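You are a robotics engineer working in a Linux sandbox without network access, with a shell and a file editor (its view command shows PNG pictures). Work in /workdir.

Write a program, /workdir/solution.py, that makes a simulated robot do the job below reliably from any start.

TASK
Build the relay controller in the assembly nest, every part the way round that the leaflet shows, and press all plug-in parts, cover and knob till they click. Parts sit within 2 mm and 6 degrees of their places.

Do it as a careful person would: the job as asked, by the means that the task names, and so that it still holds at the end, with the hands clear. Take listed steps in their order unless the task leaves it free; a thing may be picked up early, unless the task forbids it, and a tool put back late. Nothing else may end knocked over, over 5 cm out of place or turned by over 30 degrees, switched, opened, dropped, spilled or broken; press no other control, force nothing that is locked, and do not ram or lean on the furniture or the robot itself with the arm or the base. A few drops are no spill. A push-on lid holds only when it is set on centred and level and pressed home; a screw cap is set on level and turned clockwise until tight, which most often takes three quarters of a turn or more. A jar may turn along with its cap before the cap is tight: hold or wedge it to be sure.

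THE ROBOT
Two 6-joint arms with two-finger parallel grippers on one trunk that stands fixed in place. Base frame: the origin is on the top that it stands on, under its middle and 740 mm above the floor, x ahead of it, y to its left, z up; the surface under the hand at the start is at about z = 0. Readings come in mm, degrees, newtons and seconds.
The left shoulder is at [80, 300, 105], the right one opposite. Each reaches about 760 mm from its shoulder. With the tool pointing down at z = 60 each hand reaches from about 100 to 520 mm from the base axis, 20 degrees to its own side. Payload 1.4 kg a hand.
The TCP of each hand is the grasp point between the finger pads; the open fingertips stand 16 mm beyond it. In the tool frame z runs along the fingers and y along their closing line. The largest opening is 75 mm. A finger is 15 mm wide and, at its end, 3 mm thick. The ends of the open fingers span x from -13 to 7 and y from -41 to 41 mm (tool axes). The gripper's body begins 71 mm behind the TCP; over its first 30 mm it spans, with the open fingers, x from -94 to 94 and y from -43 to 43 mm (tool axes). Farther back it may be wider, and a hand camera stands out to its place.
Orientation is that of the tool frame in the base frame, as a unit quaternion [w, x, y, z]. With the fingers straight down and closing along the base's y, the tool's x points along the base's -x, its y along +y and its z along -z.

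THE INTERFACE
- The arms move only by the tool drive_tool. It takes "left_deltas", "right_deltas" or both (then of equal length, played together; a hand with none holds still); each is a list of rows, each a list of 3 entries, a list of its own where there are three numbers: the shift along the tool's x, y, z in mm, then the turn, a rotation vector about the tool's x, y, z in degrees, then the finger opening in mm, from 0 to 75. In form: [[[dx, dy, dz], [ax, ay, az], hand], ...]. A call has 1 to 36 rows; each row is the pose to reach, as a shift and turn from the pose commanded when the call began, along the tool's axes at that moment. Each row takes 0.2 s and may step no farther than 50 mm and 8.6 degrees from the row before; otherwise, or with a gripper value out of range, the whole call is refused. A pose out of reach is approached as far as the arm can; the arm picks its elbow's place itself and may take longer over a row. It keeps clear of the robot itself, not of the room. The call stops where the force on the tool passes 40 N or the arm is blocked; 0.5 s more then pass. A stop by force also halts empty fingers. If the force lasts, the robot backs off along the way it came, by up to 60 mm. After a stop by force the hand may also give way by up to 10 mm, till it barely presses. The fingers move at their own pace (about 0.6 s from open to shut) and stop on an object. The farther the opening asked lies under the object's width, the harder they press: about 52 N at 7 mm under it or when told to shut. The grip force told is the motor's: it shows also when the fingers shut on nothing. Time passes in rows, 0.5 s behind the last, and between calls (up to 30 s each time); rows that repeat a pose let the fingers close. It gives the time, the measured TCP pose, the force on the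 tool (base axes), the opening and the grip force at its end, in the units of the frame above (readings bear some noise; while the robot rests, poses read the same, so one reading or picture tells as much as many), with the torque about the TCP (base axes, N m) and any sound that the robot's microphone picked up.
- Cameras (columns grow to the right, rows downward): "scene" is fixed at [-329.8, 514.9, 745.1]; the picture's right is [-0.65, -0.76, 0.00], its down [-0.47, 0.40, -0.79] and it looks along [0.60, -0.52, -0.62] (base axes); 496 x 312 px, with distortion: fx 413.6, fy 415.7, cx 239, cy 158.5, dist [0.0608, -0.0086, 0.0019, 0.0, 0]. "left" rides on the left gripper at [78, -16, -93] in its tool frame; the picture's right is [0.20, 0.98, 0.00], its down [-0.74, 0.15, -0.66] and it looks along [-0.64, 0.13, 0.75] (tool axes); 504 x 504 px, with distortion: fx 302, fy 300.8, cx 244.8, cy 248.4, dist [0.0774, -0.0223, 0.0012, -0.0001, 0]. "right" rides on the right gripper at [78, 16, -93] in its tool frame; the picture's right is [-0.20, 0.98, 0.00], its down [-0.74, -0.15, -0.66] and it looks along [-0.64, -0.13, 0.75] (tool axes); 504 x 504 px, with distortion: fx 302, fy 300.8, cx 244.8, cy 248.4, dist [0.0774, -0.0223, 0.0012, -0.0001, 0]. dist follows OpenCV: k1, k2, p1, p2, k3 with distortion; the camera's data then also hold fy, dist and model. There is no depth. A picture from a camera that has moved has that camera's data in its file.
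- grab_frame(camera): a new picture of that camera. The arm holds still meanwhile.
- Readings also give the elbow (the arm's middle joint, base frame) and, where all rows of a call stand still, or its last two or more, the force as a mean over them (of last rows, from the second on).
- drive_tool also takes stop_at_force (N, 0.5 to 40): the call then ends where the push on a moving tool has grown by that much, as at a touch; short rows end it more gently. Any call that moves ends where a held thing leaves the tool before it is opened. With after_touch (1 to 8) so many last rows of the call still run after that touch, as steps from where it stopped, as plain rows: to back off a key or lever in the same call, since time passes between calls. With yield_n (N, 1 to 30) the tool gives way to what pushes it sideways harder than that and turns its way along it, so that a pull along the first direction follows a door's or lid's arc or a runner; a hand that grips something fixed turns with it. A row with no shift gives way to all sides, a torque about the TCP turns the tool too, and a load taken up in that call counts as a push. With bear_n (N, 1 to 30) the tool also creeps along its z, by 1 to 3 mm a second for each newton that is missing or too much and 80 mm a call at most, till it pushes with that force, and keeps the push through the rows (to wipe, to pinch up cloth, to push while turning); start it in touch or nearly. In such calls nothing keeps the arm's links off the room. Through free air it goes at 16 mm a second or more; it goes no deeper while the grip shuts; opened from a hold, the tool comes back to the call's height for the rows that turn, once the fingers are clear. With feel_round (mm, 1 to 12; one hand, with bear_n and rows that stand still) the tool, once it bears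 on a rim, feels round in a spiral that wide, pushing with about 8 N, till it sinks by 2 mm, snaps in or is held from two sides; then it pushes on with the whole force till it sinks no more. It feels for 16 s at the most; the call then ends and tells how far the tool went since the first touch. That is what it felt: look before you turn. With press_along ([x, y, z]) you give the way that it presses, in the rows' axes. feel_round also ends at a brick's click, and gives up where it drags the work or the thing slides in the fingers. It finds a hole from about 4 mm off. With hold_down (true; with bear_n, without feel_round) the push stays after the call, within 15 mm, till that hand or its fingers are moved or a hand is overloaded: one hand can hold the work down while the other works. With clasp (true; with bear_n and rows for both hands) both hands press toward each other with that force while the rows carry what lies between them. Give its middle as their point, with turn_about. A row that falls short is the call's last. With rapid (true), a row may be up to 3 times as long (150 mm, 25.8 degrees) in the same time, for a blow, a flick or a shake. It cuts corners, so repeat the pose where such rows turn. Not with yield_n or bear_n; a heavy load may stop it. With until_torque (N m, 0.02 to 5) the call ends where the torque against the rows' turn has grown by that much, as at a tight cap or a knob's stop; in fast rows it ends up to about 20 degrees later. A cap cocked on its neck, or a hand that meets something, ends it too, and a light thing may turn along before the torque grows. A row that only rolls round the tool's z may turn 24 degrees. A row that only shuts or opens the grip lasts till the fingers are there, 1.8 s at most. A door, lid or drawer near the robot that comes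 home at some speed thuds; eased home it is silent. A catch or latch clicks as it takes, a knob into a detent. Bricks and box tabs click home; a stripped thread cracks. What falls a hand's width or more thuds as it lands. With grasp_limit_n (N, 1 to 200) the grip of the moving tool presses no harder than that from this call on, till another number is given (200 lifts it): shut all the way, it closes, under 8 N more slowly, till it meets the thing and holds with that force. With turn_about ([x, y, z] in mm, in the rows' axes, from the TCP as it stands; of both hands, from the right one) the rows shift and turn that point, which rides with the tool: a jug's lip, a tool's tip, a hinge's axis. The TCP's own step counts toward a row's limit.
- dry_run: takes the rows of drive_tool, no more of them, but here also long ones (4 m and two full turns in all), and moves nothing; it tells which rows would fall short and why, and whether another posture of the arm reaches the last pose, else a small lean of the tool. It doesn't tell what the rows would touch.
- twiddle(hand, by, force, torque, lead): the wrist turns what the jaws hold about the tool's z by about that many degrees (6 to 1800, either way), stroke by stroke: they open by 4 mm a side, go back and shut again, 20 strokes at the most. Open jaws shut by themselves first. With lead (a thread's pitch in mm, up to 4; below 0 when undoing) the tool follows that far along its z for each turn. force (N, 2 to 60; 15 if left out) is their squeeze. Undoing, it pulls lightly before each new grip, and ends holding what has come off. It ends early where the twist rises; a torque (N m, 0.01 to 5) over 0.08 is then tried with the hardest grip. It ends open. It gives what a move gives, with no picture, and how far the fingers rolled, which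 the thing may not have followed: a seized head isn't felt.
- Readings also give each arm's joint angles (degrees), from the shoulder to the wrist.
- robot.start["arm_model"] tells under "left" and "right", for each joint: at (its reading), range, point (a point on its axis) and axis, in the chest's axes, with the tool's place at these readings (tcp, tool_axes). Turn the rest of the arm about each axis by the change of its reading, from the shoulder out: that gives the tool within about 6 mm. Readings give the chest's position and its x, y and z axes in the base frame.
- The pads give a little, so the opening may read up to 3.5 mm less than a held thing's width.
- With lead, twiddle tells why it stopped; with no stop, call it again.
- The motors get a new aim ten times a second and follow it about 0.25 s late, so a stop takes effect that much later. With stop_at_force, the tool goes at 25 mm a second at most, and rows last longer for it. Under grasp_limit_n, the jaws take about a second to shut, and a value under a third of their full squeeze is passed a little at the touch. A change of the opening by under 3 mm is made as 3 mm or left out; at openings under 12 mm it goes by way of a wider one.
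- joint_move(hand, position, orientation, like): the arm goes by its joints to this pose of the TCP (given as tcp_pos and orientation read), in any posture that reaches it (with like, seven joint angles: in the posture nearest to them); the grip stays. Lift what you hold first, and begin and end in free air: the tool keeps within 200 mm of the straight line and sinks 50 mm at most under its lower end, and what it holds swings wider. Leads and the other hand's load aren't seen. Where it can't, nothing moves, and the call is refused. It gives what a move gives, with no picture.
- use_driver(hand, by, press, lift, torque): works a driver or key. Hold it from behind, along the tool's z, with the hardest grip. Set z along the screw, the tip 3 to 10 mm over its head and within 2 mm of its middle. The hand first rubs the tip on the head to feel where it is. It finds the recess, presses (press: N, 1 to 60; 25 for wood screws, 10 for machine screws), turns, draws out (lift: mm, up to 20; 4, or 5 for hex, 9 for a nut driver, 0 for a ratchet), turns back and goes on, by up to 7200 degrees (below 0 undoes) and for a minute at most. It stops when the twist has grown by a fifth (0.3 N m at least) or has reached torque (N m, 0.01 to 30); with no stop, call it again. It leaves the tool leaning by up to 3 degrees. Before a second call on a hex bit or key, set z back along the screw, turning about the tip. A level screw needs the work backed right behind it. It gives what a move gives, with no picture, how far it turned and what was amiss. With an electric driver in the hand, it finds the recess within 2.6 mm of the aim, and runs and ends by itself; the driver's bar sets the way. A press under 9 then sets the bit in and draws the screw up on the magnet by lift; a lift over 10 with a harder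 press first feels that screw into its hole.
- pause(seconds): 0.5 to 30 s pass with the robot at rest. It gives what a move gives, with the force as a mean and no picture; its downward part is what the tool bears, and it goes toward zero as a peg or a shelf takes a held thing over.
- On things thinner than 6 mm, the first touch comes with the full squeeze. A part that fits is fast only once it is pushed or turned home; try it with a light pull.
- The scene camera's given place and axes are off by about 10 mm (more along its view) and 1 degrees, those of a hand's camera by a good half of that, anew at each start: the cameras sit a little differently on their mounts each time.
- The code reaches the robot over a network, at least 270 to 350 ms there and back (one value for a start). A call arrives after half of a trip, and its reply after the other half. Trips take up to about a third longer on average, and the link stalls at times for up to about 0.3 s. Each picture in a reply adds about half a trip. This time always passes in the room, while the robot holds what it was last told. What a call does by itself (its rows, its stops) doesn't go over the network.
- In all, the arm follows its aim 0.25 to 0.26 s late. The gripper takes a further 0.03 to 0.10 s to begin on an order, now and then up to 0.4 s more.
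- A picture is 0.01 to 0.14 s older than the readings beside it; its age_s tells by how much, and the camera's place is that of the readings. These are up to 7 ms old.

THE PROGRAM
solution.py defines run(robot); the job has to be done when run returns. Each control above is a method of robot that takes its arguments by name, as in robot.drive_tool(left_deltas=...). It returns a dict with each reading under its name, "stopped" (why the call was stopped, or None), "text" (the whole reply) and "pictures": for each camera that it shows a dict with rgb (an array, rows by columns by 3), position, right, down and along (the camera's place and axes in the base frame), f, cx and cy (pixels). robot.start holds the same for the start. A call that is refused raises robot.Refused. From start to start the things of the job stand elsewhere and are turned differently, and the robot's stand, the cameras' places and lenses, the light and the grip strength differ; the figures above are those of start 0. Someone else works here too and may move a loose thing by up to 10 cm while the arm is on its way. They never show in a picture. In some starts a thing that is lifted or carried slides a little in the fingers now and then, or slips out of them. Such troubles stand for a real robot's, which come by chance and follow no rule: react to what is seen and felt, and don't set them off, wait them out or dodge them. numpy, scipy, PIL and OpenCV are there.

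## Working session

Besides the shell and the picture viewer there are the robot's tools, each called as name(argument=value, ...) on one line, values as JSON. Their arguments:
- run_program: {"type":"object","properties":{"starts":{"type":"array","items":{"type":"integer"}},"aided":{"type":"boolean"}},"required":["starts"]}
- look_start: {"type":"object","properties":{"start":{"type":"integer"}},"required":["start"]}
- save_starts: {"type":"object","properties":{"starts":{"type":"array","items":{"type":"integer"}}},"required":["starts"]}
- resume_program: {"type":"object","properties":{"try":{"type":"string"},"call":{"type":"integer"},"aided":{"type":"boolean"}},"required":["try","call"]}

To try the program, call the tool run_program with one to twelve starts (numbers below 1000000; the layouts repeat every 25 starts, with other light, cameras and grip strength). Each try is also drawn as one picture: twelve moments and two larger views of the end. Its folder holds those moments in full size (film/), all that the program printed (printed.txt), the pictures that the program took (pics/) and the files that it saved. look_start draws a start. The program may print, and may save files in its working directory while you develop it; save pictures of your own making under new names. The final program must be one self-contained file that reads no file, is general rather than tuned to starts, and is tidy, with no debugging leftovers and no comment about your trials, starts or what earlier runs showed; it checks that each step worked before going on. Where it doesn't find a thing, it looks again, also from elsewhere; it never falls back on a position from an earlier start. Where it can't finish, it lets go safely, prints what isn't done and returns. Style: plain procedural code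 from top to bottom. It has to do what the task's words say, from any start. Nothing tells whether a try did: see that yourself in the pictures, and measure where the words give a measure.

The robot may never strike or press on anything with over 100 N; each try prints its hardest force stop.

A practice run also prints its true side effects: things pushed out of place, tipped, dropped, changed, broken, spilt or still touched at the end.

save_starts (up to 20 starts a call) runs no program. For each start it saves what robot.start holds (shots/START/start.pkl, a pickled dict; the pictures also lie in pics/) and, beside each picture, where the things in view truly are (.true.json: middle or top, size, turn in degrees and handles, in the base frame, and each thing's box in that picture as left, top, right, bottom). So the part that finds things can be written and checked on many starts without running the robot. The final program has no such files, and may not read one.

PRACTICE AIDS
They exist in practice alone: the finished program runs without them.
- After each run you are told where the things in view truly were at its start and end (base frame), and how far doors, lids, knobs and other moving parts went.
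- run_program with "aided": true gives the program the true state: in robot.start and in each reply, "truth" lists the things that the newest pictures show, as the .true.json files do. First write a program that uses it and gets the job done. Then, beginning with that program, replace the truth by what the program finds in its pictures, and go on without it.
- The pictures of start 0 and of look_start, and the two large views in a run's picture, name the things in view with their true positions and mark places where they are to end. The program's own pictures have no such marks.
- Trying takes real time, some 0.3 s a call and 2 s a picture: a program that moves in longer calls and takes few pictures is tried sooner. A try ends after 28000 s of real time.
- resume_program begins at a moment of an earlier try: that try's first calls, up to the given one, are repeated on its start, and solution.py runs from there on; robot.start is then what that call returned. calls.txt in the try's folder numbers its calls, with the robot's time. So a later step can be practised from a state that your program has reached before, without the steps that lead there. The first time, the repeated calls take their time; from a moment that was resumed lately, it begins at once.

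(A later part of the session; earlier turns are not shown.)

```bash
cd /workdir; cat src/40_vision.py src/50_calibration.py
```

```text
# ---------------------------------------------------------------- seeing
# A picture is the robot's dict with a few more entries. A scene is a list of (shape, pose).

def project(picture, points):
    """Pixels of points given in the camera's frame."""
    depth = np.maximum(points[..., 2], 1)
    x, y = points[..., 0] / depth, points[..., 1] / depth
    k1, k2, p1, p2 = picture["dist"][:4]
    r = np.minimum(x * x + y * y, 2.0)
    gain = 1 + k1 * r + k2 * r * r
    return np.stack([picture["f"] * (x * gain + 2 * p1 * x * y + p2 * (r + 2 * x * x)) + picture["cx"],
                     picture["fy"] * (y * gain + p1 * (r + 2 * y * y) + 2 * p2 * x * y) + picture["cy"]], -1)


def rays(picture, pixels):
    """Directions in the camera's frame, with z = 1, of some pixels."""
    lens = np.array([[picture["f"], 0, picture["cx"]], [0, picture["fy"], picture["cy"]], [0, 0, 1]])
    flat = cv2.undistortPoints(np.array(pixels, float).reshape(-1, 1, 2), lens, np.array(picture["dist"], float))[:, 0]
    return np.column_stack([flat, np.ones(len(flat))])


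def camera_pose(picture):
    return tool_pose(picture["hand"], picture["joints"]) @ camera_seat(picture["hand"])


def cast(scene, directions):
    """Depth, paint, face normal and scene index of what rays meet; the scene is in the camera's frame."""
    count = len(directions)
    nearness, paint = np.full(count, 1e-6, np.float32), np.zeros(count, int)
    normal, owner = np.zeros((count, 3)), np.full(count, -1)
    columns = directions.T.astype(np.float32)
    for index, (shape, T) in enumerate(scene):
        planes = shape["planes"] @ inverse(T)
        scaled = (planes[..., :3] / -planes[..., 3:]).astype(np.float32)
        front, solids = planes[..., 3] > 0, np.arange(len(planes))[:, None]
        sides = []
        for side, filler in ((front, 9), (~front & planes[..., :3].any(2), -9)):
            order = np.argsort(~side, 1, "stable")[:, :max(1, side.sum(1).max())]
            rows = np.where(side[solids, order, None], scaled[solids, order], np.float32([0, 0, filler]))
            sides.append((order, (rows.reshape(-1, 3) @ columns).reshape(*order.shape, count)))
        enter = sides[0][1].min(1)
        enter[(enter < sides[1][1].max(1)) | (enter > 1)] = 0
        hit = np.flatnonzero(enter.max(0) > nearness)
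        solid = enter[:, hit].argmax(0)
        nearness[hit], owner[hit], paint[hit] = enter[solid, hit], index, shape["paint"][solid]
        normal[hit] = planes[solid, sides[0][0][solid, sides[0][1][solid, :, hit].argmin(1)], :3]
    return 1 / nearness, paint, normal, owner


def overlapping(picture, scene, pixels):
    """Those members of a scene in the camera's frame that may show among some pixels."""
    low, high = pixels.min(0) - 6, pixels.max(0) + 6
    kept = []
    for shape, T in scene:
        corners = moved(T, shape["corners"])
        outline = project(picture, corners)
        if corners[:, 2].max() > 0 and (corners[:, 2].min() < 10 or (outline.max(0) > low).all() and (outline.min(0) < high).all()):
            kept.append((shape, T))
    return kept


def edge_samples(picture, shape, T, others):
    """Points on those edges of a shape that should show, with the change of colour across each."""
    dots = shape["dots"]
    points, tangents = moved(T, dots[:, :3]), dots[:, 3:6] @ T[:3, :3].T
    pixels = project(picture, points)
    along = project(picture, points + 0.1 * tangents) - pixels
    scale = np.linalg.norm(along, axis=1) * 10
    run = np.cumsum(scale * np.linalg.norm(np.diff(dots[:, :3], axis=0, prepend=0), axis=1).clip(0, 3))
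    spaced = np.diff(run // max(2.5, run[-1] / 2500), prepend=-1) > 0
    inside = (points[:, 2] > 20) & (pixels > 4).all(1) & (pixels < np.array(picture["rgb"].shape[1::-1]) - 5).all(1)
    index = np.flatnonzero(inside & spaced & (dots[:, 6] * scale > 0.9))
    index = index[~picture["covered"][pixels[index, 1].astype(int), pixels[index, 0].astype(int)]]
    if len(index) < 6:
        return None
    scene = [(shape, T)] + overlapping(picture, others, pixels[index])
    index = index[cast(scene, points[index] / points[index, 2:])[0] > points[index, 2] - 0.25]
    if len(index) < 6:
        return None
    across = unit(along[index])[:, ::-1] * (-1, 1)
    sight, aside = points[index] / points[index, 2:], np.column_stack([across, np.zeros(len(index))]) / picture["f"]
    (depth_a, paint_a, normal_a, owner_a), (depth_b, paint_b, normal_b, owner_b) = (cast(scene, sight + s * aside) for s in (-0.4, 0.4))
    coloured = paint_a != paint_b
    folded = ((normal_a * normal_b).sum(1) < 0.85) | (np.abs(depth_a - depth_b) > 2.5)
    width = np.where(coloured, 1.4, 3.0)[:, None]
    alone = (cast(scene, sight - width * aside)[1] == paint_a) & (cast(scene, sight + width * aside)[1] == paint_b)
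    keep = (coloured | folded) & alone & ((owner_a == 0) | (owner_b == 0))
    if keep.sum() < 6:
        return None
    return dict(points=dots[index[keep], :3], pixels=pixels[index[keep]], across=across[keep], coloured=coloured[keep],
                change=unit(PALETTE[paint_b] - PALETTE[paint_a])[keep])


def find_edges(picture, samples, reach):
    """Adds to each sample the offsets and strengths of the best edges within reach pixels across it."""
    offsets = np.arange(-reach - 1, reach + 1.01, 0.5)
    line = samples["pixels"][:, None] + samples["across"][:, None] * offsets[:, None]
    along = samples["across"][:, None, ::-1] * (1, -1)
    profile = sum(cv2.remap(picture["colour"], (line + k * along).astype(np.float32), None, cv2.INTER_CUBIC,
                            borderMode=cv2.BORDER_REPLICATE) for k in (-1, 0, 1)) / 3
    slope = (profile[:, 3:] + profile[:, 2:-1] - profile[:, 1:-2] - profile[:, :-3]) / 2
    offsets = (offsets[3:] + offsets[:-3]) / 2
    score = np.where(samples["coloured"][:, None], (slope * samples["change"][:, None]).sum(2), np.linalg.norm(slope, axis=2))
    middle = score[:, 1:-1]
    peaks = np.where((middle > score[:, :-2]) & (middle >= score[:, 2:]) & (middle > 2), middle, 0)
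    best, row = np.argsort(-peaks, 1)[:, :4], np.arange(len(peaks))[:, None]
    a, b, c = score[row, best], score[row, best + 1], score[row, best + 2]
    samples["offsets"] = offsets[best + 1] + 0.5 * np.clip(0.5 * (a - c) / np.minimum(a - 2 * b + c, -1e-6), -0.5, 0.5)
    strength = peaks[row, best]
    samples["strength"] = strength / (strength.max(1, keepdims=True) + 1e-6) * strength / (strength + 8)


def match_edges(samples, expected, width):
    """For each sample, the offset of the edge that it most likely belongs to, and how sure that is."""
    weights = samples["strength"] * np.exp(-0.5 * ((samples["offsets"] - expected[:, None]) / width) ** 2)
    total = weights.sum(1)
    return (weights * samples["offsets"]).sum(1) / (total + 1e-12), total / (total + 0.1)


def edge_equations(samples, slopes, step, width):
    target, weight = match_edges(samples, slopes @ step, width)
    weight = weight * np.where(samples["coloured"], 1, 0.5) / (4 * max(width, 0.6) ** 2)
    return slopes.T @ (slopes * weight[:, None]), slopes.T @ (weight * target)


def fit(views, shape, T, spread, widths=(4, 2, 1.2, 0.8), frame=None):
    """Draws a shape onto the edges in some views, each a (picture, camera pose, scene of other things).

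    spread tells how far T may be off, in mm and degrees along the axes of frame; each of several views may be
    off a little by itself. Gives the pose, the share of the edges that were found, and what each view tells.
    """
    frame = pose(None, moved(T, shape["middle"])) if frame is None else frame
    local = inverse(frame) @ T
    stiffness, play = np.diag(1 / variances(spread)), np.diag(variances([1, 1, 1, 0.3, 0.3, 0.3])) * (len(views) > 1)
    state, offsets = np.zeros(6), np.zeros((len(views), 6))
    for width in widths:
        terms = []
        for k, (picture, camera, others) in enumerate(views):
            back = inverse(camera)
            carrier = back @ frame @ twist(state) @ twist(offsets[k])
            samples = edge_samples(picture, shape, carrier @ local, [(s, back @ P) for s, P in others])
            if samples is not None:
                find_edges(picture, samples, int(2.5 * width + 1))
                points = moved(local, samples["points"])
                seen = moved(carrier, points)
                pull = np.column_stack([samples["across"], -(samples["across"] * seen[:, :2]).sum(1) / seen[:, 2]])
                pull = pull * picture["f"] / seen[:, 2:] @ carrier[:3, :3]
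                terms.append(dict(picture=picture, view=k, seen=carrier, samples=samples, step=np.zeros(6), before=offsets[k].copy(),
                                  slopes=np.hstack([pull, np.cross(points, pull)])))
        if not terms:
            return T, 0.0, []
        for narrow in np.linspace(width, 0.55 * width, 5):
            for term in terms:
                term["matrix"], term["vector"] = edge_equations(term["samples"], term["slopes"], term["step"], narrow)
                soften = np.linalg.inv(np.eye(6) + term["matrix"] @ play)
                term["firm"], term["pull"] = soften @ term["matrix"], soften @ (term["vector"] + term["matrix"] @ term["before"])
            step = np.linalg.solve(stiffness + sum(t["firm"] for t in terms), sum(t["pull"] for t in terms) - stiffness @ state)
            for term in terms:
                offsets[term["view"]] = play @ (term["pull"] - term["firm"] @ step)
                term["step"] = step + offsets[term["view"]] - term["before"]
        state = untwist(twist(state) @ twist(step))
    sightings = []
    for term in terms:
        found = match_edges(term["samples"], term["slopes"] @ term["step"], 0.6)[1][term["samples"]["coloured"]]
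        sightings.append(dict({key: term[key] for key in ("view", "seen", "matrix", "vector")}, local=local, found=found.sum(),
                              sought=len(found) + 3, hand=term["picture"]["hand"], joints=term["picture"]["joints"]))
    return frame @ twist(state) @ local, sum(s["found"] for s in sightings) / sum(s["sought"] for s in sightings), sightings


# Ranges of hue (degrees), saturation and brightness of each paint, once the colours are balanced on the mat.
TINTS = {"mat": (152, 190, 0.115, 0.4, 65, 235), "pale": (-99, 399, -1, 0.13, 95, 999), "dark": (-99, 399, -1, 2, -99, 92),
         "yellow": (39, 62, 0.3, 2, 70, 999), "orange": (11, 38, 0.35, 2, 50, 999), "red": (-14, 10, 0.4, 2, 50, 999),
         "teal": (175, 192, 0.41, 2, 55, 999), "green": (115, 155, 0.37, 2, 40, 999), "pcb": (154, 174, 0.38, 2, 40, 220),
         "blue": (196, 226, 0.36, 2, 52, 999), "pink": (-45, -6, 0.1, 0.4, 110, 999), "grey": (190, 270, -1, 0.4, -99, 160)}


def tint_table():
    """For 64 levels of red, green and blue: the odds, from 0 to 255, of each paint."""
    levels = np.arange(64, dtype=np.float32) * 5 + 2.5
    hue, saturation, value = cv2.cvtColor(np.array(np.meshgrid(levels, levels, levels, indexing="ij")).reshape(3, 1, -1).T.copy(),
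                                          cv2.COLOR_RGB2HSV)[:, 0].T
    odds = np.ones((len(hue), len(PAINTS)))
    for paint, ranges in TINTS.items():
        for k, (level, soft) in enumerate([((hue + 60) % 360 - 60, 6), (saturation, 0.07), (value, 40)]):
            odds[:, PAINTS.index(paint)] *= np.clip(np.minimum(level - ranges[2 * k], ranges[2 * k + 1] - level) / soft + 0.5, 0, 1)
    odds[:, PAINTS.index("dark")] *= 1 - 0.7 * odds[:, 3:9].max(1)
    odds[:, PAINTS.index("grey")] = odds[:, [PAINTS.index("grey"), PAINTS.index("dark")]].max(1)
    odds[:, PAINTS.index("hole")] = odds[:, PAINTS.index("dark")]
    odds[:, PAINTS.index("steel")] = odds[:, PAINTS.index("digits")] = np.maximum(1 - odds[:, 3:11].max(1) - 0.7 * odds[:, 0], 0)
    return (odds * 255).astype(np.uint8)


TINT_TABLE = tint_table()


def outline_mask(picture, placed, grow=0):
    """The pixels covered by some (bulk, pose in the world)."""
    mask = np.zeros(picture["rgb"].shape[:2], np.uint8)
    back = inverse(camera_pose(picture))
    for bulk, T in placed:
        x, y, z = (back @ T @ bulk["middle"])[:3]
        for cloud in bulk["clouds"] if max(abs(x), abs(y)) - z < 1.5 * bulk["radius"] else []:
            points = moved(back @ T, cloud)
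            if points[:, 2].min() < 40:
                points = np.vstack([(points[::3, None] + (points - points[::3, None]) * part).reshape(-1, 3) for part in (0.25, 0.5, 0.75, 1)])
            points = points[(points[:, 2] > 15) & (np.abs(points[:, :2]).max(1) < 3 * points[:, 2])]
            if len(points):
                cv2.fillConvexPoly(mask, cv2.convexHull(project(picture, points).round().astype(np.int32)), 1)
    return cv2.dilate(mask, np.ones((2 * grow + 1, 2 * grow + 1), np.uint8)) > 0


def cover_robot(picture):
    """Marks where the robot shows in a picture: all of it as hidden, and as covered but for its fingers and what lies behind a held thing."""
    back = inverse(camera_pose(picture))
    depth = min([(back @ tool_pose(hand))[2, 3] for hand in NOW["held"]], default=np.inf)
    seen, covering = [], [(FIXTURES, np.eye(4))]
    for hand, (q, gap) in picture["hands"].items():
        frames = true_chain(hand, q)
        gripper = gripper_bulks(hand, frames[-1], gap)
        body = gripper[4:5] + link_bulks(frames)[:4] if hand == picture["hand"] else gripper[4:] + link_bulks(frames)
        seen += gripper[:4] + body
        covering += [(bulk, T) for bulk, T in body if (back @ T @ bulk["middle"])[2] < depth]
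    picture["covered"] = outline_mask(picture, covering, 2)
    picture["robot"] = picture["hidden"] = picture["covered"] | outline_mask(picture, seen, 3)


def develop(picture, hand):
    """Adds the joint angles at a picture, its colours balanced on the mat, and the odds of each paint."""
    flange = pose(nearest_rotation(np.column_stack([picture[key] for key in ("right", "down", "along")])), picture["position"])
    colour = picture["rgb"].astype(np.float32)
    red, green, blue = colour[::4, ::4].reshape(-1, 3).T
    mat = (red > 0.62 * green) & (red < 0.86 * green) & (blue > 0.87 * green) & (blue < 1.06 * green) & (green > 80)
    if mat.mean() > 0.04:
        NOW["balance"][hand] = PALETTE[0] / np.median([red[mat], green[mat], blue[mat]], 1)
    colour *= NOW["balance"][hand].astype(np.float32)
    levels = np.minimum(cv2.GaussianBlur(colour, (3, 3), 0.6) // 5, 63).astype(int)
    joints = dict(NOW["joints"], **{hand: unchain(hand, flange @ inverse(MOUNT[hand]), slack=1)})
    picture = dict(picture, hand=hand, joints=joints[hand], hands={h: (joints[h], NOW["gap"][h]) for h in SIDE},
                   colour=colour, odds=TINT_TABLE[levels @ (4096, 64, 1)])
    picture["ground"] = picture["odds"][..., 0]
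    cover_robot(picture)
    return picture


def snap(hand):
    return develop(NOW["robot"].grab_frame(camera=hand)["pictures"][hand], hand)


def add_patches(shape, count=60):
    """Points on a shape's faces with their paints, and points that lie just outside its outline."""
    chance = np.random.default_rng(0)
    found = []
    for direction in unit(np.array(box(1, 1.1, 1.2) + [(0.1, 0, 1), (1, 0.1, 0), (-1, 0.1, 0)])):
        eye = pose(Rotation.align_vectors([-direction], [(0, 0, 1)])[0].as_matrix(), shape["middle"] + 20 * shape["radius"] * direction)
        aims = moved(inverse(eye), chance.uniform(shape["corners"][0], shape["corners"][-1], (300, 3)))
        depth, paint, normal, owner = cast([(shape, inverse(eye))], aims / aims[:, 2:])
        rows = np.column_stack([moved(eye, aims / aims[:, 2:] * depth[:, None]), normal @ eye[:3, :3].T, paint])
        found.append(rows[(owner == 0) & (rows[:, 5] > -0.5)])
    found = np.vstack(found)
    found = found[(found[:, 6] != PAINTS.index("steel")) | (shape is SHAPES["display"])]
    weight = np.bincount(found[:, 6].astype(int))[found[:, 6].astype(int)] ** -0.5
    shape["patches"] = found[chance.choice(len(found), count, replace=False, p=weight / weight.sum())]
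    gap, halo = 1.5 + 0.04 * shape["radius"], []
    for axis, a, b in itertools.product(range(3), (-1, 1), (-1, 1)):
        first, second = np.eye(3)[(axis + 1) % 3] * a, np.eye(3)[(axis + 2) % 3] * b
        number = int(1.5 + 7 * shape["half"][axis] / shape["radius"])
        for along in (np.arange(number) + 0.5) / number * 2 - 1:
            halo.append([*(shape["middle"] + (first + second) * (shape["half"] + gap) + np.eye(3)[axis] * along * shape["half"]), *first, *second])
    shape["halo"] = np.array(halo)


def likeness(pictures, shape, poses):
    """From -1 to 1: how well the colours in some pictures agree with a shape at each of several poses."""
    patches, halo = shape["patches"], shape["halo"]
    points = np.vstack([patches[:, :3], halo[:, :3]]).T.astype(np.float32)
    paints, inner = patches[:, 6].astype(int), len(patches)
    main = np.bincount(paints).argmax()
    total, trust = np.zeros(len(poses)), np.zeros(len(poses))
    for picture in pictures:
        local = (inverse(camera_pose(picture)) @ poses).astype(np.float32)
        middle = local[:, :3, :3] @ shape["middle"] + local[:, :3, 3]
        near = np.flatnonzero((np.abs(middle[:, :2]).max(1) < 0.85 * middle[:, 2] + shape["radius"]) & (middle[:, 2] > 20))
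        R = local[near, :3, :3]
        seen = (R @ points).transpose(0, 2, 1) + local[near, None, :3, 3]
        pixels = (project(picture, seen) + 0.5).astype(np.int32)
        column, row = pixels[..., 0].clip(0, 503), pixels[..., 1].clip(0, 503)
        shown = (column == pixels[..., 0]) & (row == pixels[..., 1]) & (seen[..., 2] > 15) & ~picture["hidden"][row, column]
        eye = unit(-(middle[near, None] @ R)[:, 0])
        facing = np.clip(eye @ patches[:, 3:6].T * 2.5 - 0.25, 0, 1)
        edge = (eye @ halo[:, 3:6].T) * (eye @ halo[:, 6:].T) < 0
        odds = picture["odds"]
        inside = odds[row[:, :inner], column[:, :inner], paints] / 127.5 - 1
        outside = (picture["ground"][row[:, inner:], column[:, inner:]] - odds[row[:, inner:], column[:, inner:], main].astype(float)) / 255
        score, share = 0, 1
        for value, weight, known, part in [(inside, facing, shown[:, :inner], 0.6), (outside, edge, shown[:, inner:], 0.4)]:
            score = score + part * (value * weight * known).sum(1) / ((weight * known).sum(1) + 1e-6)
            share = share * (weight * known).sum(1) / (weight.sum(1) + 1e-6)
        total[near] += score * share * (2 + score) ** 2
        trust[near] += share * (2 + score) ** 2
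    return total / np.maximum(trust + 0.6, 5.0)


def support(spots, kind):
    """The height of what a thing would lie on at some spots: the nest, the tray or the mat."""
    heights = np.zeros(len(spots))
    for thing in [NOW["things"][name] for name in ("nest", "tray") if name in NOW["things"] and name != kind]:
        inside = (SHAPES[thing["kind"]]["half"] - np.abs(moved(inverse(thing["pose"]), spots[:, :3])))[:, :2].min(1)
        heights += np.clip(0.5 + inside / 20, 0, 1) * 2 * SHAPES[thing["kind"]]["half"][2]
    return heights


def hunt(pictures, kind, near=None, slack=(4, 4), tries=3000, keep=30):
    """Likely poses of a thing that is at rest, the best first, with their likeness.

    near is a (place, radius) to search in; slack lets the height and the tilt differ, in mm and degrees.
    """
    shape, chance = SHAPES[kind], NOW["chance"]
    paint = PAINTS.index(TELLTALE[kind])
    rests = np.array(RESTS[kind])[np.where(chance.random(tries) < 0.6, chance.integers(2, size=tries), chance.integers(6, size=tries)) % len(RESTS[kind])]
    marks = shape["patches"][shape["patches"][:, 6] == paint][:, :3]
    marks = (rests[:, :3, :3] @ marks[chance.integers(len(marks), size=tries), :, None])[..., 0] + rests[:, :3, 3]
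    sights = [np.zeros((0, 7))]
    for picture in pictures:
        _, blobs, stats, _ = cv2.connectedComponentsWithStats(((picture["odds"][..., paint] > 140) & ~picture["hidden"]).astype(np.uint8))
        rows, columns = np.nonzero(blobs)
        area = stats[blobs[rows, columns], cv2.CC_STAT_AREA]
        pick = chance.permutation(np.flatnonzero(area > 5))[:20000]
        if len(pick):
            camera = camera_pose(picture)
            directions = rays(picture, np.column_stack([columns[pick], rows[pick]])) @ camera[:3, :3].T
            sights.append(np.column_stack([np.tile(camera[:3, 3], (len(pick), 1)), directions, area[pick] ** -0.6 * len(area) / len(pick)]))
    sights = np.vstack(sights)
    ground = sights[:, :2] + sights[:, 3:5] * (marks[:, 2].mean() - sights[:, 2:3]) / np.minimum(sights[:, 5:6], -1e-3)
    centre, radius = near or ((350, 0), 900)
    sights = sights[np.linalg.norm(ground - centre[:2], axis=1) < radius + shape["radius"]]
    if not len(sights):
        return []
    sights = sights[chance.choice(len(sights), tries, p=sights[:, 6] / sights[:, 6].sum())]
    states = np.zeros((tries, 6))
    for _ in range(2):
        spots = sights[:, :3] + sights[:, 3:6] * (marks[:, 2:] + states[:, 2:3] - sights[:, 2:3]) / sights[:, 5:6]
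        states[:, 2] = support(spots, kind)
    middles = rests[:, :3, :3] @ shape["middle"] + rests[:, :3, 3]
    states[:, 5] = chance.uniform(-np.pi, np.pi, tries)
    states[:, :2] = (spots + Rotation.from_rotvec(states[:, 3:]).apply(middles - marks))[:, :2]

    def rate(states, rests):
        poses = np.tile(np.eye(4), (len(states), 1, 1))
        poses[:, :3, :3] = Rotation.from_euler("xyz", states[:, 3:]).as_matrix() @ rests[:, :3, :3]
        poses[:, :3, 3] = states[:, :3] - poses[:, :3, :3] @ shape["middle"]
        poses[:, 2, 3] += rests[:, 2, :3] @ shape["middle"] + rests[:, 2, 3]
        strain = ((states[:, 2] - support(states, kind)) / slack[0]) ** 2 + (np.degrees(states[:, 3:5]) ** 2).sum(1) / slack[1] ** 2
        strain += 3 * (np.abs(rests[:, 2, 0]) < 0.5) * (kind in TOPPLERS)
        return poses, likeness(pictures, shape, poses) - 0.02 * strain - (np.linalg.norm(states[:, :2] - centre[:2], axis=1) > radius)

    best = np.argsort(-rate(states, rests)[1])[:keep]
    states, rests = states[best], rests[best]
    stride = 2.5 + 0.04 * shape["radius"]
    scale = np.array([stride, stride, slack[0] / 2, *np.radians([slack[1] / 2] * 2), 1.2 * stride / shape["radius"]])
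    for size in (1.5, 1, 0.7, 0.5, 0.3):
        tried = states[:, None] + chance.normal(size=(len(states), 20, 6)) * scale * size * (np.arange(20) > 0)[:, None]
        poses, scores = rate(tried.reshape(-1, 6), np.repeat(rests, 20, 0))
        best = scores.reshape(-1, 20).argmax(1) + 20 * np.arange(len(states))
        states, poses, scores = tried.reshape(-1, 6)[best], poses[best], scores[best]
    likely = []
    for k in np.argsort(-scores):
        if all(mm > 0.3 * shape["radius"] or degrees > 25 for mm, degrees in (apart(poses[k], T) for T, _ in likely)):
            likely.append((poses[k], scores[k]))
    return likely


TELLTALE = {"nest": "dark", "base": "grey", "board": "blue", "cover": "blue", "yellow relay": "yellow", "teal relay": "teal",
            "fuse": "red", "orange plug": "orange", "green plug": "green", "display": "pcb", "knob": "pale", "tray": "pink",
            "bin": "dark", "leaflet": "pale"}
TOPPLERS = ("yellow relay", "teal relay", "fuse", "orange plug", "green plug")
LYING = [pitched(-90), pitched(90)] + [hinge(0, np.radians(angle)) for angle in (0, 90, 180, 270)]
RESTS = {kind: [raised(T, -moved(T, shape["corners"])[:, 2].min()) for T in LYING] if kind in TOPPLERS else [np.eye(4)]
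         for kind, shape in SHAPES.items()}
for each in SHAPES.values():
    add_patches(each)
SHAPES["leaflet"].update(
    patches=np.array([(x, -96.5 + 0.5075 * z, z, 0, -0.89, 0.45, PAINTS.index("pale")) for z in (3, 9, 20, 45) for x in np.linspace(-205, 205, 21)]),
    halo=np.array([(x, y, 0, 0, 0, 1, 0, 0, -1) for x, y in [*itertools.product(np.linspace(-205, 205, 15), (-102, -115)),
                                                           *itertools.product((-230, -217, 217, 230), (-98, -92, -86, -80))]]))
# ---------------------------------------------------------------- calibration
# The readings are off by degrees, so the arms' errors are learnt from every sighting of a thing at rest.

def first_guess_stiffness():
    own = np.concatenate([variances([2, 2, 2, 0.3, 0.3, 0.3]), np.radians([1.2, 2, 2, 2.5, 2, 1.5]) ** 2, (0.4 * SAG + 1e-5) ** 2,
                          variances([6, 6, 6, 0.45, 0.45, 0.45])])
    shared = np.diag(np.concatenate([variances([0, 0, 10, 1.2, 1.2, 0]), np.zeros(18)]))
    return np.linalg.inv(np.diag(np.tile(own, 2)) + np.kron(np.ones((2, 2)), shared))


def resting_error(thing):
    """How far a thing's middle lies above its height at rest, and how it is tilted."""
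    rest, T, middle = thing["rest"], thing["pose"], SHAPES[thing["kind"]]["middle"]
    up = T[:3, :3] @ rest[2, :3]
    return np.array([0, 0, moved(T, middle)[2] - moved(rest, middle)[2], -up[1], up[0], 0])


def calibrate(rounds=3):
    """Adjusts the arms' errors and the poses of the sighted things to all sightings so far."""
    sightings = NOW["sightings"]
    things = list({id(s["thing"]): s["thing"] for s in sightings if s["thing"]}.values())
    column = {id(thing): 48 + 6 * k for k, thing in enumerate(things)}
    guess = np.tile(np.concatenate([np.zeros(12), SAG, np.zeros(6)]), 2)
    for left in range(rounds - 1, -1, -1):
        matrix, vector = np.zeros((48 + 6 * len(things),) * 2), np.zeros(48 + 6 * len(things))
        matrix[:48, :48] = first_guess_stiffness()
        vector[:48] = matrix[:48, :48] @ (guess - np.concatenate([NOW["learnt"][hand] for hand in SIDE]))
        for thing in things:
            at = column[id(thing)] + np.arange(6)
            firmness = 1 / variances([300, 300, 0.3, 0.15, 0.15, 300] if thing["flat"] else [300, 300, 8, 20, 20, 300])
            matrix[at, at] += firmness
            vector[at] -= firmness * resting_error(thing)
        for sighting in sightings:
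            hand, thing, seen = sighting["hand"], sighting["thing"], sighting["seen"]
            frames = true_chain(hand, sighting["joints"])
            camera = frames[-1] @ camera_seat(hand)
            anchor = (thing["pose"] if thing else frames[-1]) @ inverse(sighting["local"])
            error = untwist(inverse(camera @ seen) @ anchor)
            into, from_camera = adjoint(inverse(anchor)), adjoint(inverse(seen))
            slopes = np.zeros((6, 30))
            slopes[:, SEAT] = -from_camera
            noise = np.diag(variances([0.15] * 6))
            at = (0 if hand == "left" else 24) + np.arange(24)
            if thing:
                axes = joint_axes(hand, frames)
                slopes[:, STAND] = -into
                slopes[:, OFFSETS] = -into @ np.hstack([np.cross(frames[:6, :3, 3], axes), axes]).T
                slopes[:, GIVE] = slopes[:, OFFSETS] * gravity_torques(hand, sighting["joints"])
                slopes[:, 24:] = into @ adjoint(pose(None, moved(thing["pose"], SHAPES[thing["kind"]]["middle"])))
                at = np.concatenate([at, column[id(thing)] + np.arange(6)])
                sight = np.concatenate([seen[:3, :3].T @ seen[:3, 3], np.zeros(3)]) * 0.5 / SHAPES[thing["kind"]]["radius"] ** 1.1
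                noise += from_camera @ np.diag(variances([0.5, 0.5, 0.5, 0.1, 0.1, 0.1])) @ from_camera.T + np.outer(sight, sight)
            soften = np.linalg.inv(np.eye(6) + sighting["matrix"] @ noise)
            firm, pull = soften @ sighting["matrix"], soften @ (sighting["vector"] - sighting["matrix"] @ error)
            sighting["misfit"] = pull @ np.linalg.solve(firm + 1e-6 * np.eye(6), pull)
            weight = 1 / (1 + sighting["misfit"] / (25 * 3 ** left))
            slopes = slopes[:, :len(at)]
            matrix[np.ix_(at, at)] += weight * slopes.T @ firm @ slopes
            vector[at] += weight * slopes.T @ pull
        step = np.linalg.solve(matrix, vector)
        for k, hand in enumerate(SIDE):
            NOW["learnt"][hand] = NOW["learnt"][hand] + step[24 * k:24 * k + 24]
        for thing in things:
            middle = pose(None, moved(thing["pose"], SHAPES[thing["kind"]]["middle"]))
            thing["pose"] = middle @ twist(step[column[id(thing)]:][:6]) @ inverse(middle) @ thing["pose"]


def calibrate_seat(picture):
    """Learns where the camera sits from the outline of the open fingers; tells whether they were found."""
    seat = camera_seat(picture["hand"])
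    view = [(dict(picture, covered=np.zeros_like(picture["covered"])), np.eye(4), [])]
    best = (None, 0, [])
    for attempt in range(16):
        start = shift(*NOW["chance"].normal(0, 5 * (attempt > 0), 3)) @ inverse(seat)
        result = fit(view, finger_shape(picture["hands"][picture["hand"]][1]), start, [10, 10, 10, 0.5, 0.5, 0.5], (12, 8, 5, 3, 1.5, 0.8), np.eye(4))
        best = max(best, result, key=lambda r: r[1])
        if best[1] > 0.78 and attempt > 1:
            break
    if best[1] > 0.6:
        NOW["sightings"].append(dict(best[2][0], thing=None))
        calibrate(5)
    return best[1]
```

```bash
cd /workdir; cat src/60_motion.py src/70_finding.py
```

```text
# ---------------------------------------------------------------- moving

class Trouble(Exception):
    """A step went wrong, and has to be tried again."""


LEVERS = np.array([450, 420, 330, 220, 150, 110])
FRICTION = np.radians([0.18, 0.22, 0.2, 0.3, 0.25, 0.25])
STIFFNESS = np.array([80, 80, 80, 30, 16, 15])
PARKINGS = np.radians([[turn, lean, 80 - lean, 80, 90, 0] for lean in (-28, -10) for turn in (-25, -55, -85)])


def stride(a, b):
    """About how many mm the arm sweeps between two sets of joint angles."""
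    return np.linalg.norm((np.asarray(b) - a) * LEVERS, axis=-1)


def route(hand, goal, margin):
    """A path of joint angles from the hand's command to a goal that keeps some margin from everything, or None."""
    start, chance = NOW["command"][hand], NOW["chance"]
    table = np.vstack([surroundings(floor=1.6 * margin), table_of(arm_bulks(OTHER[hand], NOW["joints"][OTHER[hand]]))])
    ends = [(q, arm_leeways(hand, q, table, 60) - 1.5) for q in (start, goal)]

    def spare_room(q):
        needed = np.min([np.minimum(room + margin ** 2 / 2400 * stride(q, end), margin) for end, room in ends], 0)
        return min((arm_leeways(hand, q, table, 60) - needed).min(), wrist_radius(q) - 45)

    def clear(a, b):
        done, length = 0, stride(a, b) + 1e-6
        while done < length:
            room = spare_room(a + (b - a) * done / length)
            if room < 0:
                return False
            done += 5 + 0.8 * room
        return True

    if clear(start, goal):
        return [start, goal]
    vias = [joints_for(hand, T) for q in (start, goal) for tool in [tool_pose(hand, q)]
            for T in (tool @ shift(z=-50), raised(tool, 45), raised(tool, 100))]
    vias += [(start + goal) / 2 - np.radians([0, lift, 0, 0, 0, 0]) for lift in (8, 20)]
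    trees = [[start]], [[goal]]
    for attempt in range(100):
        via = vias[attempt] if attempt < len(vias) else (chance.dirichlet([0.6, 0.6, 0.4]) @ [start, goal, PARKINGS[0]]
                                                        + chance.normal(0, chance.uniform(0.05, 0.4), 6))
        if via is None or spare(via) < 2 or spare_room(via) < 0:
            continue
        links = [next((path for path in sorted(tree, key=lambda p: stride(p[-1], via))[:3] if clear(path[-1], via)), None) for tree in trees]
        if all(links):
            path, short = links[0] + [via] + links[1][::-1], [0]
            while short[-1] < len(path) - 1:
                short.append(next(k for k in range(len(path) - 1, 0, -1) if k == short[-1] + 1 or clear(path[short[-1]], path[k])))
            return [path[k] for k in short]
        for tree, path in zip(trees, links):
            if path:
                tree.append(path + [via])
    return None


def travel(hand, goal, opening=None):
    """Goes through free air to some joint angles, after parking the other arm if it is in the way."""
    other = OTHER[hand]
    ends = [table_of(arm_bulks(hand, q)) for q in (NOW["joints"][hand], goal)]

    def room(q):
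        return min(leeway(arm_bulks(other, q), table, 80) for table in ends)

    if other not in NOW["held"] and room(NOW["joints"][other]) < 70:
        clear = [q for q in PARKINGS if arm_leeways(other, q, surroundings()).min() > 25]
        best = max(clear + [NOW["joints"][other]], key=room)
        if room(best) > room(NOW["joints"][other]) + 10:
            drive(other, best)
    if other not in NOW["held"] and route(hand, goal, 22) is None and stride(NOW["joints"][other], PARKINGS).min() > 30:
        drive(other, PARKINGS[0])
    drive(hand, goal, opening)


def drive(hand, goal, opening=None):
    path = next(filter(None, (route(hand, goal, margin) for margin in (22, 14, 8))), None)
    if path is None:
        raise Trouble(f"no clear way for the {hand} arm")
    stopped = send({hand: [row for leg in zip(path, path[1:]) for row in in_between(hand, leg)]}, opening)
    if stopped or stride(NOW["joints"][hand], goal) > 25:
        restate(hand)
        raise Trouble(f"the {hand} arm was stopped on its way: {stopped}")


def line_rows(hand, T, step):
    """Rows that take the tool straight to T, about step mm at a time, each leading by the joints' friction."""
    first = NOW["joints"][hand]
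    origin = tool_pose(hand)
    change = untwist(inverse(origin) @ T)
    count = int(max(np.linalg.norm(change[:3]) / step, np.degrees(np.linalg.norm(change[3:])) / min(6, step / 2))) + 1
    rows = [joints_for(hand, origin @ twist(change * (k + 1) / count), -0.5) for k in range(count)]
    if any(q is None for q in rows):
        raise Trouble(f"the {hand} arm can't reach that far")
    return [q + FRICTION * np.tanh((q - first) / np.radians(0.15)) for q in rows]


def glide(hand, T, step=12, opening=None, **options):
    return send({hand: line_rows(hand, T, step)}, opening, **options)


def settle(hand, T, points, slack, axis=(0, 0, 1)):
    """Goes to a tool pose nearby, again and again till some points of the tool frame stray from an axis by less than slack."""
    aim = T
    for _ in range(7):
        if glide(hand, aim, 9):
            raise Trouble(f"the {hand} hand was stopped")
        miss = moved(T, points) - moved(tool_pose(hand), points)
        if np.linalg.norm(miss - 0.6 * np.outer(miss @ axis, axis), axis=1).max() < slack:
            break
        aim = shift(*0.35 * miss.mean(0).clip(-4, 4)) @ aim
    say("   settled", _, miss.mean(0))


def push(hand, point, force):
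    """Presses straight down at a point of the tool frame, and lets off again."""
    frames = true_chain(hand, NOW["joints"][hand])
    torques = np.cross(joint_axes(hand, frames), moved(frames[-1], point) - frames[:6, :3, 3]) @ (0, 0, -force / 1000)
    bend = torques * (1 / STIFFNESS + SAG)
    shares = [*np.arange(1, 10) / 9, 1, 1, 0.7, 0.4, 0.15, 0]
    send({hand: [NOW["command"][hand] + share * bend for share in shares]})


def set_jaws(hand, opening, **options):
    send({hand: [NOW["command"][hand]]}, opening, **options)
    for _ in range(3):
        before = NOW["gap"][hand]
        if abs(before - opening) < 2.5:
            break
        send({hand: [NOW["command"][hand]]})
        if abs(NOW["gap"][hand] - before) < 0.5:
            break


DOWN = pitched(180)
STANCES = [pose(Rotation.from_rotvec(np.radians(tilt) * np.array([np.cos(way), np.sin(way), 0])).as_matrix()) @ yawed(yaw) @ DOWN
           for tilt, ways in ((0, 1), (18, 6), (36, 8), (54, 8), (72, 8)) for way in np.arange(ways) * 2 * np.pi / ways
           for yaw in range(0, 360, 24)]


def viewpoint(hands, target, distance, dislike):
    """The hand and its joint angles for a clear view of a point in the free half of the picture.

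    dislike gives a cost, in mm of travel, for the direction from the point to the camera.
    """
    options = []
    for hand in hands:
        camera = camera_seat(hand)
        aim = camera[:3, :3] @ unit(np.array([0, -0.4, 1]))
        for far, stance in itertools.product((1, 1.35, 1.9), STANCES):
            toward = -stance[:3, :3] @ aim
            T = pose(stance[:3, :3], target + toward * distance * far - stance[:3, :3] @ camera[:3, 3])
            q = unchain(hand, T) if toward[2] > 0.4 and T[2, 3] > 35 else None
            if q is not None and spare(q) > 3:
                options.append((dislike(toward) + 0.5 * stride(q, NOW["joints"][hand]) + 500 * (far - 1), len(options), hand, T))
    table = surroundings()
    scene = [(SHAPES[t["kind"]], t["pose"]) for t in NOW["things"].values() if SHAPES[t["kind"]]["corners"][-1, 2] > 36]
    for _, _, hand, T in sorted(options):
        q = joints_for(hand, T, 4)
        if q is not None and arm_leeways(hand, q, table).min() > 22:
            back = inverse(T @ camera_seat(hand))
            sight = moved(back, target[None])
            blockers = [(shape, back @ P) for shape, P in scene if np.linalg.norm(moved(P, shape["middle"]) - target) > 25]
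            if cast(blockers, sight / sight[:, 2:])[0][0] > sight[0, 2] - 15:
                return hand, q
    raise Trouble("no place to look from")


def look_at(target, distance, dislike=lambda toward: 300 * abs(toward[2] - 0.9), hands=None):
    hand, q = viewpoint(hands or [h for h in SIDE if h not in NOW["held"]], np.array(target, float), distance, dislike)
    travel(hand, q)
    return snap(hand)
# ---------------------------------------------------------------- finding things
# A thing is a dict: its name, kind and pose, the pose in which it would rest at the origin, whether it lies
# flat on the mat, its grip (its pose in the tool frame) while it is held, and whether it is built in.

PARTS = ["base", "board", "yellow relay", "teal relay", "second yellow relay", "fuse", "display", "cover", "knob",
         "orange plug", "green plug"]
LARGE = ("nest", "tray", "board", "cover", "base")
SURVEY = np.radians([[0, -22, 110, 80, 90, 0], [-15, -25, 120, 75, 120, -110], [-35, -35, 110, 80, 75, 60],
                     [-10, -20, 95, 80, 80, 75], [-10, -10, 80, 80, 55, 110], [-5, -30, 115, 80, 45, 90]])


def kind_of(name):
    return name.replace("second ", "")


def middle_of(thing):
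    return moved(thing["pose"], SHAPES[thing["kind"]]["middle"])


def record(name, T, sightings=(), flat=False):
    """Notes a thing at a new place, with what some views told of it."""
    kind = kind_of(name)
    rest = max(RESTS[kind], key=lambda rest: rest[2, :3] @ T[2, :3])
    thing = NOW["things"][name] = dict(name=name, kind=kind, pose=T, rest=rest, flat=flat, built=False)
    NOW["sightings"] += [dict(s, thing=thing) for s in sightings if s["found"] > 0.55 * s["sought"] and s["found"] > 15]
    return thing


def views_of(names, pictures):
    """Views in which all but the named thing or things make up the scene."""
    scene = [(SHAPES[t["kind"]], t["pose"]) for t in NOW["things"].values() if t["name"] not in np.atleast_1d(names)]
    views = []
    for picture in pictures:
        hands = [(finger_shape(gap), tool_pose(hand, q)) for hand, (q, gap) in picture["hands"].items()]
        hands += [(PALM, tool_pose(OTHER[picture["hand"]]))] * bool(NOW["held"])
        views.append((picture, camera_pose(picture), scene + hands))
    return views


def showing(pictures, point, margin=10):
    """Those pictures in which a point may show."""
    kept = []
    for picture in pictures:
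        seen = moved(inverse(camera_pose(picture)), point)
        column, row = project(picture, seen).astype(int)
        if seen[2] > 30 and margin <= min(column, row) and max(column, row) < 504 - margin and not picture["robot"][row, column]:
            kept.append(picture)
    return kept


def hide_others(name, pictures):
    """Hides the known things, so that they aren't taken for the named one."""
    known = [(MARK if t["kind"] == "nest" and name not in LARGE else SHAPES[t["kind"]]["bulk"], t["pose"])
             for t in NOW["things"].values() if t["name"] != name and t["kind"] != "tray"]
    low = [(SHAPES[kind]["bulk"], NOW["things"][kind]["pose"]) for kind in ("nest", "tray") if kind in NOW["things"] and kind != name]
    for picture in pictures:
        picture["hidden"] = picture["robot"] | outline_mask(picture, known, 1)
        picture["ground"] = np.maximum(picture["odds"][..., 0], outline_mask(picture, low, 1) * np.uint8(200))


def variants(kind, T):
    """The poses in which a shape would have about the same outline as at T."""
    centre = pose(None, SHAPES[kind]["middle"])
    turns = [np.eye(4)] if kind in ("knob", "tray") else [np.eye(4), yawed(180)]
    if kind == "display":
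        turns = [yawed(angle) for angle in (0, 90, 180, 270)]
    if kind in TOPPLERS:
        turns = [hinge(0, np.radians(angle)) @ turn for angle in range(0, 360, 180 if kind == "fuse" else 90)
                 for turn in turns[:1 if kind == "fuse" else 2]]
    return [T @ centre @ turn @ inverse(centre) for turn in turns]


def gain(views, shape, T):
    """Square mm of the pictures that a shape at T explains better than what lies behind it, and all that it covers."""
    total, area, step = 0.0, 1e-6, shape["radius"] / 22
    grid = np.mgrid[-25:26, -25:26].reshape(2, -1).T
    grid = grid[np.linalg.norm(grid, axis=1) < 25] * step
    for picture, camera, others in views:
        back = inverse(camera)
        centre = moved(back @ T, shape["middle"])
        points = centre + grid @ Rotation.align_vectors([centre], [(0, 0, 1)])[0].as_matrix().T[:2]
        pixels = project(picture, points)
        column, row = pixels.round().astype(int).clip(0, 503).T
        shown = (pixels > 0).all(1) & (pixels < 503).all(1) & (points[:, 2] > 20) & ~picture["robot"][row, column]
        if shown.any():
            sights, odds = points[shown] / points[shown, 2:], picture["odds"][row[shown], column[shown]] / 255
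            depth, paint, _, _ = cast([(shape, back @ T)], sights)
            behind, backdrop, _, _ = cast(overlapping(picture, [(s, back @ P) for s, P in others], pixels[shown]), sights)
            front = np.flatnonzero(depth < behind)
            total += (odds[front, paint[front]] - odds[front, backdrop[front]]).sum() * step ** 2
            area += len(front) * step ** 2
    return total, area


def identify(name, pictures, seeds, spread=(4, 4, 3, 10, 10, 10)):
    """Fits every variant of some rough poses: (score, pose, quality, sightings) for each, the best first."""
    kind, views = kind_of(name), views_of(name, pictures)
    shape, results = SHAPES[kind], []
    for k, seed in enumerate(seeds):
        if any(mm < 4 and degrees < 15 for T in seeds[:k] for mm, degrees in (apart(T, V) for V in variants(kind, seed))):
            continue
        for start in variants(kind, seed):
            T, quality, sightings = fit(views, shape, start, spread, (5, 3, 1.8, 1.2, 0.8))
            edges = sum((s["found"] - 0.5 * s["sought"]) * s["seen"][2, 3] / 60 for s in sightings)
            results.append((gain(views, shape, T)[0] + edges, T, quality, sightings))
    return sorted(results, key=lambda result: -result[0])


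def search(name, pictures, near=None):
    """The most likely pose of a thing in some pictures, or None."""
    hide_others(name, pictures)
    kind, rated = kind_of(name), [(0.5, None)]
    shape = SHAPES[kind]
    for T, score in hunt(pictures, kind, near, (4, 4) if kind in LARGE else (8, 16), 3000 if near is None else 1500, 24)[:10]:
        middle = moved(T, shape["middle"])
        if score > 0.15 and all(np.linalg.norm(middle[:2] - miss[:2]) > 30 for missed, miss in NOW["misses"] if missed == name):
            better, area = gain(views_of(name, showing(pictures, middle)), shape, T)
            rated += [(score + better / area + 0.1, T)] * int(better > 0.05 * area)
    return max(rated, key=lambda r: r[0])[1]


def find_large(name, pictures):
    """Finds a large thing in single pictures, while the arms' errors are still unknown."""
    hide_others(name, pictures)
    found = []
    for picture in pictures:
        seeds = [T for T, score in hunt([picture], name, slack=(15, 3), tries=1500, keep=15)[:2] if score > 0.25]
        for seed in seeds:
            best = identify(name, [picture], [seed], (10, 10, 15, 3, 3, 4))[0]
            if best[2] > 0.75:
                found.append(best)
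                break
    alike = [[r for r in found if apart(r[1], T)[0] < 70 and apart(r[1], T)[1] < 15] for _, T, _, _ in found]
    best = max(alike, key=lambda group: sum(r[3][0]["found"] for r in group), default=None)
    if best:
        record(name, best[0][1], [r[3][0] for r in best], flat=True)


def find_leaflet(pictures):
    """The leaflet stands somewhere behind the nest, and faces it."""
    hide_others("leaflet", pictures)
    T = NOW["things"]["nest"]["pose"] @ shift(y=300)
    for reach in (140, 25):
        steps = np.linspace(-reach, reach, 15)
        poses = np.array([T @ shift(x, y) @ yawed(turn) for x in steps for y in steps for turn in steps[1::3] / 20])
        scores = likeness(pictures, SHAPES["leaflet"], poses)
        T = poses[scores.argmax()]
    record("leaflet", T)


def survey():
    """Looks all round from safe postures, learns the arms' errors and notes everything that shows."""
    for hand in SIDE:
        calibrate_seat(develop(NOW["robot"].start["pictures"][hand], hand))
        restate(hand)
    pictures = []
    for k, q in enumerate(SURVEY):
        send({hand: in_between(hand, [NOW["command"][hand], q]) for hand in SIDE}, 0 if k else 35)
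        pictures += [snap(hand) for hand in SIDE]
    for picture in pictures[:2]:
        calibrate_seat(picture)
    study(pictures)


def study(pictures):
    for picture in pictures:
        cover_robot(picture)
    for name in LARGE:
        find_large(name, pictures)
    calibrate(8)
    for picture in pictures:
        cover_robot(picture)
    for name in [name for name in LARGE if name in NOW["things"]]:
        old = NOW["things"][name]
        _, T, _, _ = identify(name, pictures, [old["pose"]])[0]
        NOW["sightings"] = [s for s in NOW["sightings"] if s["thing"] is not old]
        record(name, T, [s for view in views_of(name, pictures) for s in fit([view], SHAPES[name], T, (3, 3, 3, 1, 1, 1))[2]
                         if s["found"] > 0.7 * s["sought"]], flat=True)
    calibrate(5)
    find_leaflet(pictures)
    gather(["bin"] + PARTS, pictures)


def gather(names, pictures):
    """Notes those of the named things that are still missing where they most likely show."""
    for name in sorted(names, key=lambda name: name in ("display", "knob")):
        T = None if name in NOW["things"] else search(name, pictures)
        if T is not None:
            record(name, T)


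def refresh(picture, skip=None):
    """Learns from the nest in a new picture, and follows the loose things that have been moved."""
    nest = NOW["things"]["nest"]
    for sighting in fit(views_of("nest", [picture]), SHAPES["nest"], nest["pose"], (4, 4, 4, 1, 1, 1))[2]:
        if sighting["found"] > max(60, 0.7 * sighting["sought"]):
            NOW["sightings"].append(dict(sighting, thing=nest))
    for name, thing in list(NOW["things"].items()):
        loose = name in PARTS and name != skip and not thing["built"] and "grip" not in thing
        if loose and showing([picture], middle_of(thing), 30):
            shape = SHAPES[thing["kind"]]
            better, area = gain(views_of(name, [picture]), shape, thing["pose"])
            T = search(name, [picture], (middle_of(thing), 120)) if better < 0.1 * area and area > 100 else None
            if T is not None and np.linalg.norm(moved(T, shape["middle"]) - middle_of(thing)) > 8:
                record(name, T)


def same_pose(kind, A, B):
    if kind == "knob":
        return np.linalg.norm(A[:3, 3] - B[:3, 3]) < 5
    return any(mm < 6 and degrees < 25 for mm, degrees in [apart(A, B), apart(A, B @ yawed(180))][:2 if kind == "fuse" else 1])


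def examine(name):
    """Looks at a thing closely, from several sides, till its pose is beyond doubt; tells whether it was found."""
    kind, pictures, sides, blanks = kind_of(name), [], [], 0
    shape = SHAPES[kind]
    for _ in range(6):
        thing = NOW["things"][name]
        middle, top = middle_of(thing), thing["pose"][:3, 2] * (kind in TOPPLERS)

        def dislike(toward):
            likest = max([toward @ side for side in sides], default=0)
            return 400 * abs(toward[2] - (0.75 if sides else 0.9)) + 900 * max(0, likest - 0.65) - 200 * (toward @ top) * bool(sides)

        picture = look_at(middle, max(1.9 * shape["radius"], 150 if pictures else 190 + 50 * blanks), dislike)
        sides.append(unit(camera_pose(picture)[:3, 3] - middle))
        refresh(picture, name)
        for group in [pictures + [picture], [picture]][:1 + bool(pictures)]:
            seed = search(name, group, (middle, 125))
            results = identify(name, group, [thing["pose"]] + [seed] * (seed is not None))
            if any(s["view"] == len(group) - 1 and s["found"] > 0.42 * s["sought"] for s in results[0][3]):
                break
        else:
            say("  ", name, "blank %.2f" % results[0][2])
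            blanks += 1
            if blanks > 1 + len(pictures):
                return False
            continue
        pictures = group
        score, T, quality, sightings = results[0]
        lead = score - max([r[0] for r in results if not same_pose(kind, r[1], T)], default=-1e3)
        say("  ", name, len(pictures), picture["hand"], "q %.2f lead %.0f" % (quality, lead), T[:3, 3].round(1), T[2, :3].round(2))
        sure = quality > 0.5 and lead > 30 and len(pictures) > (name not in LARGE)
        thing = record(name, T, sightings if sure else [])
        if sure:
            free = leeway([(shape["bulk"], T)], surroundings([thing], -50)) > 2
            error = resting_error(thing)
            thing["flat"] = bool(free and abs(error[2]) < 4 and np.abs(error[3:]).max() < 0.1)
            calibrate()
            return True
    return False


def look_around(name):
    """Searches the mat, spot by spot, for a thing that is missing."""
    nest = NOW["things"]["nest"]["pose"]
    spots = moved(nest, np.array([(x, y, 0.0) for y in (0, -170, 150) for x in (0, 220, -220, 440, -440)]))
    for spot in spots[(spots[:, 0] > 30) & (np.linalg.norm(spots, axis=1) < 900)]:
        try:
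            gather([name], [look_at(spot + NOW["chance"].normal(0, 25, 3) * (1, 1, 0), 280)])
        except Trouble:
            continue
        if name in NOW["things"]:
            return


def locate(name):
    """The named thing, with its pose just seen."""
    for _ in range(4):
        if name not in NOW["things"]:
            look_around(name)
        if name in NOW["things"]:
            if examine(name):
                return NOW["things"][name]
            NOW["misses"].append((name, middle_of(NOW["things"].pop(name))))
    NOW["misses"].clear()
    raise Trouble(f"the {name} can't be found")
```

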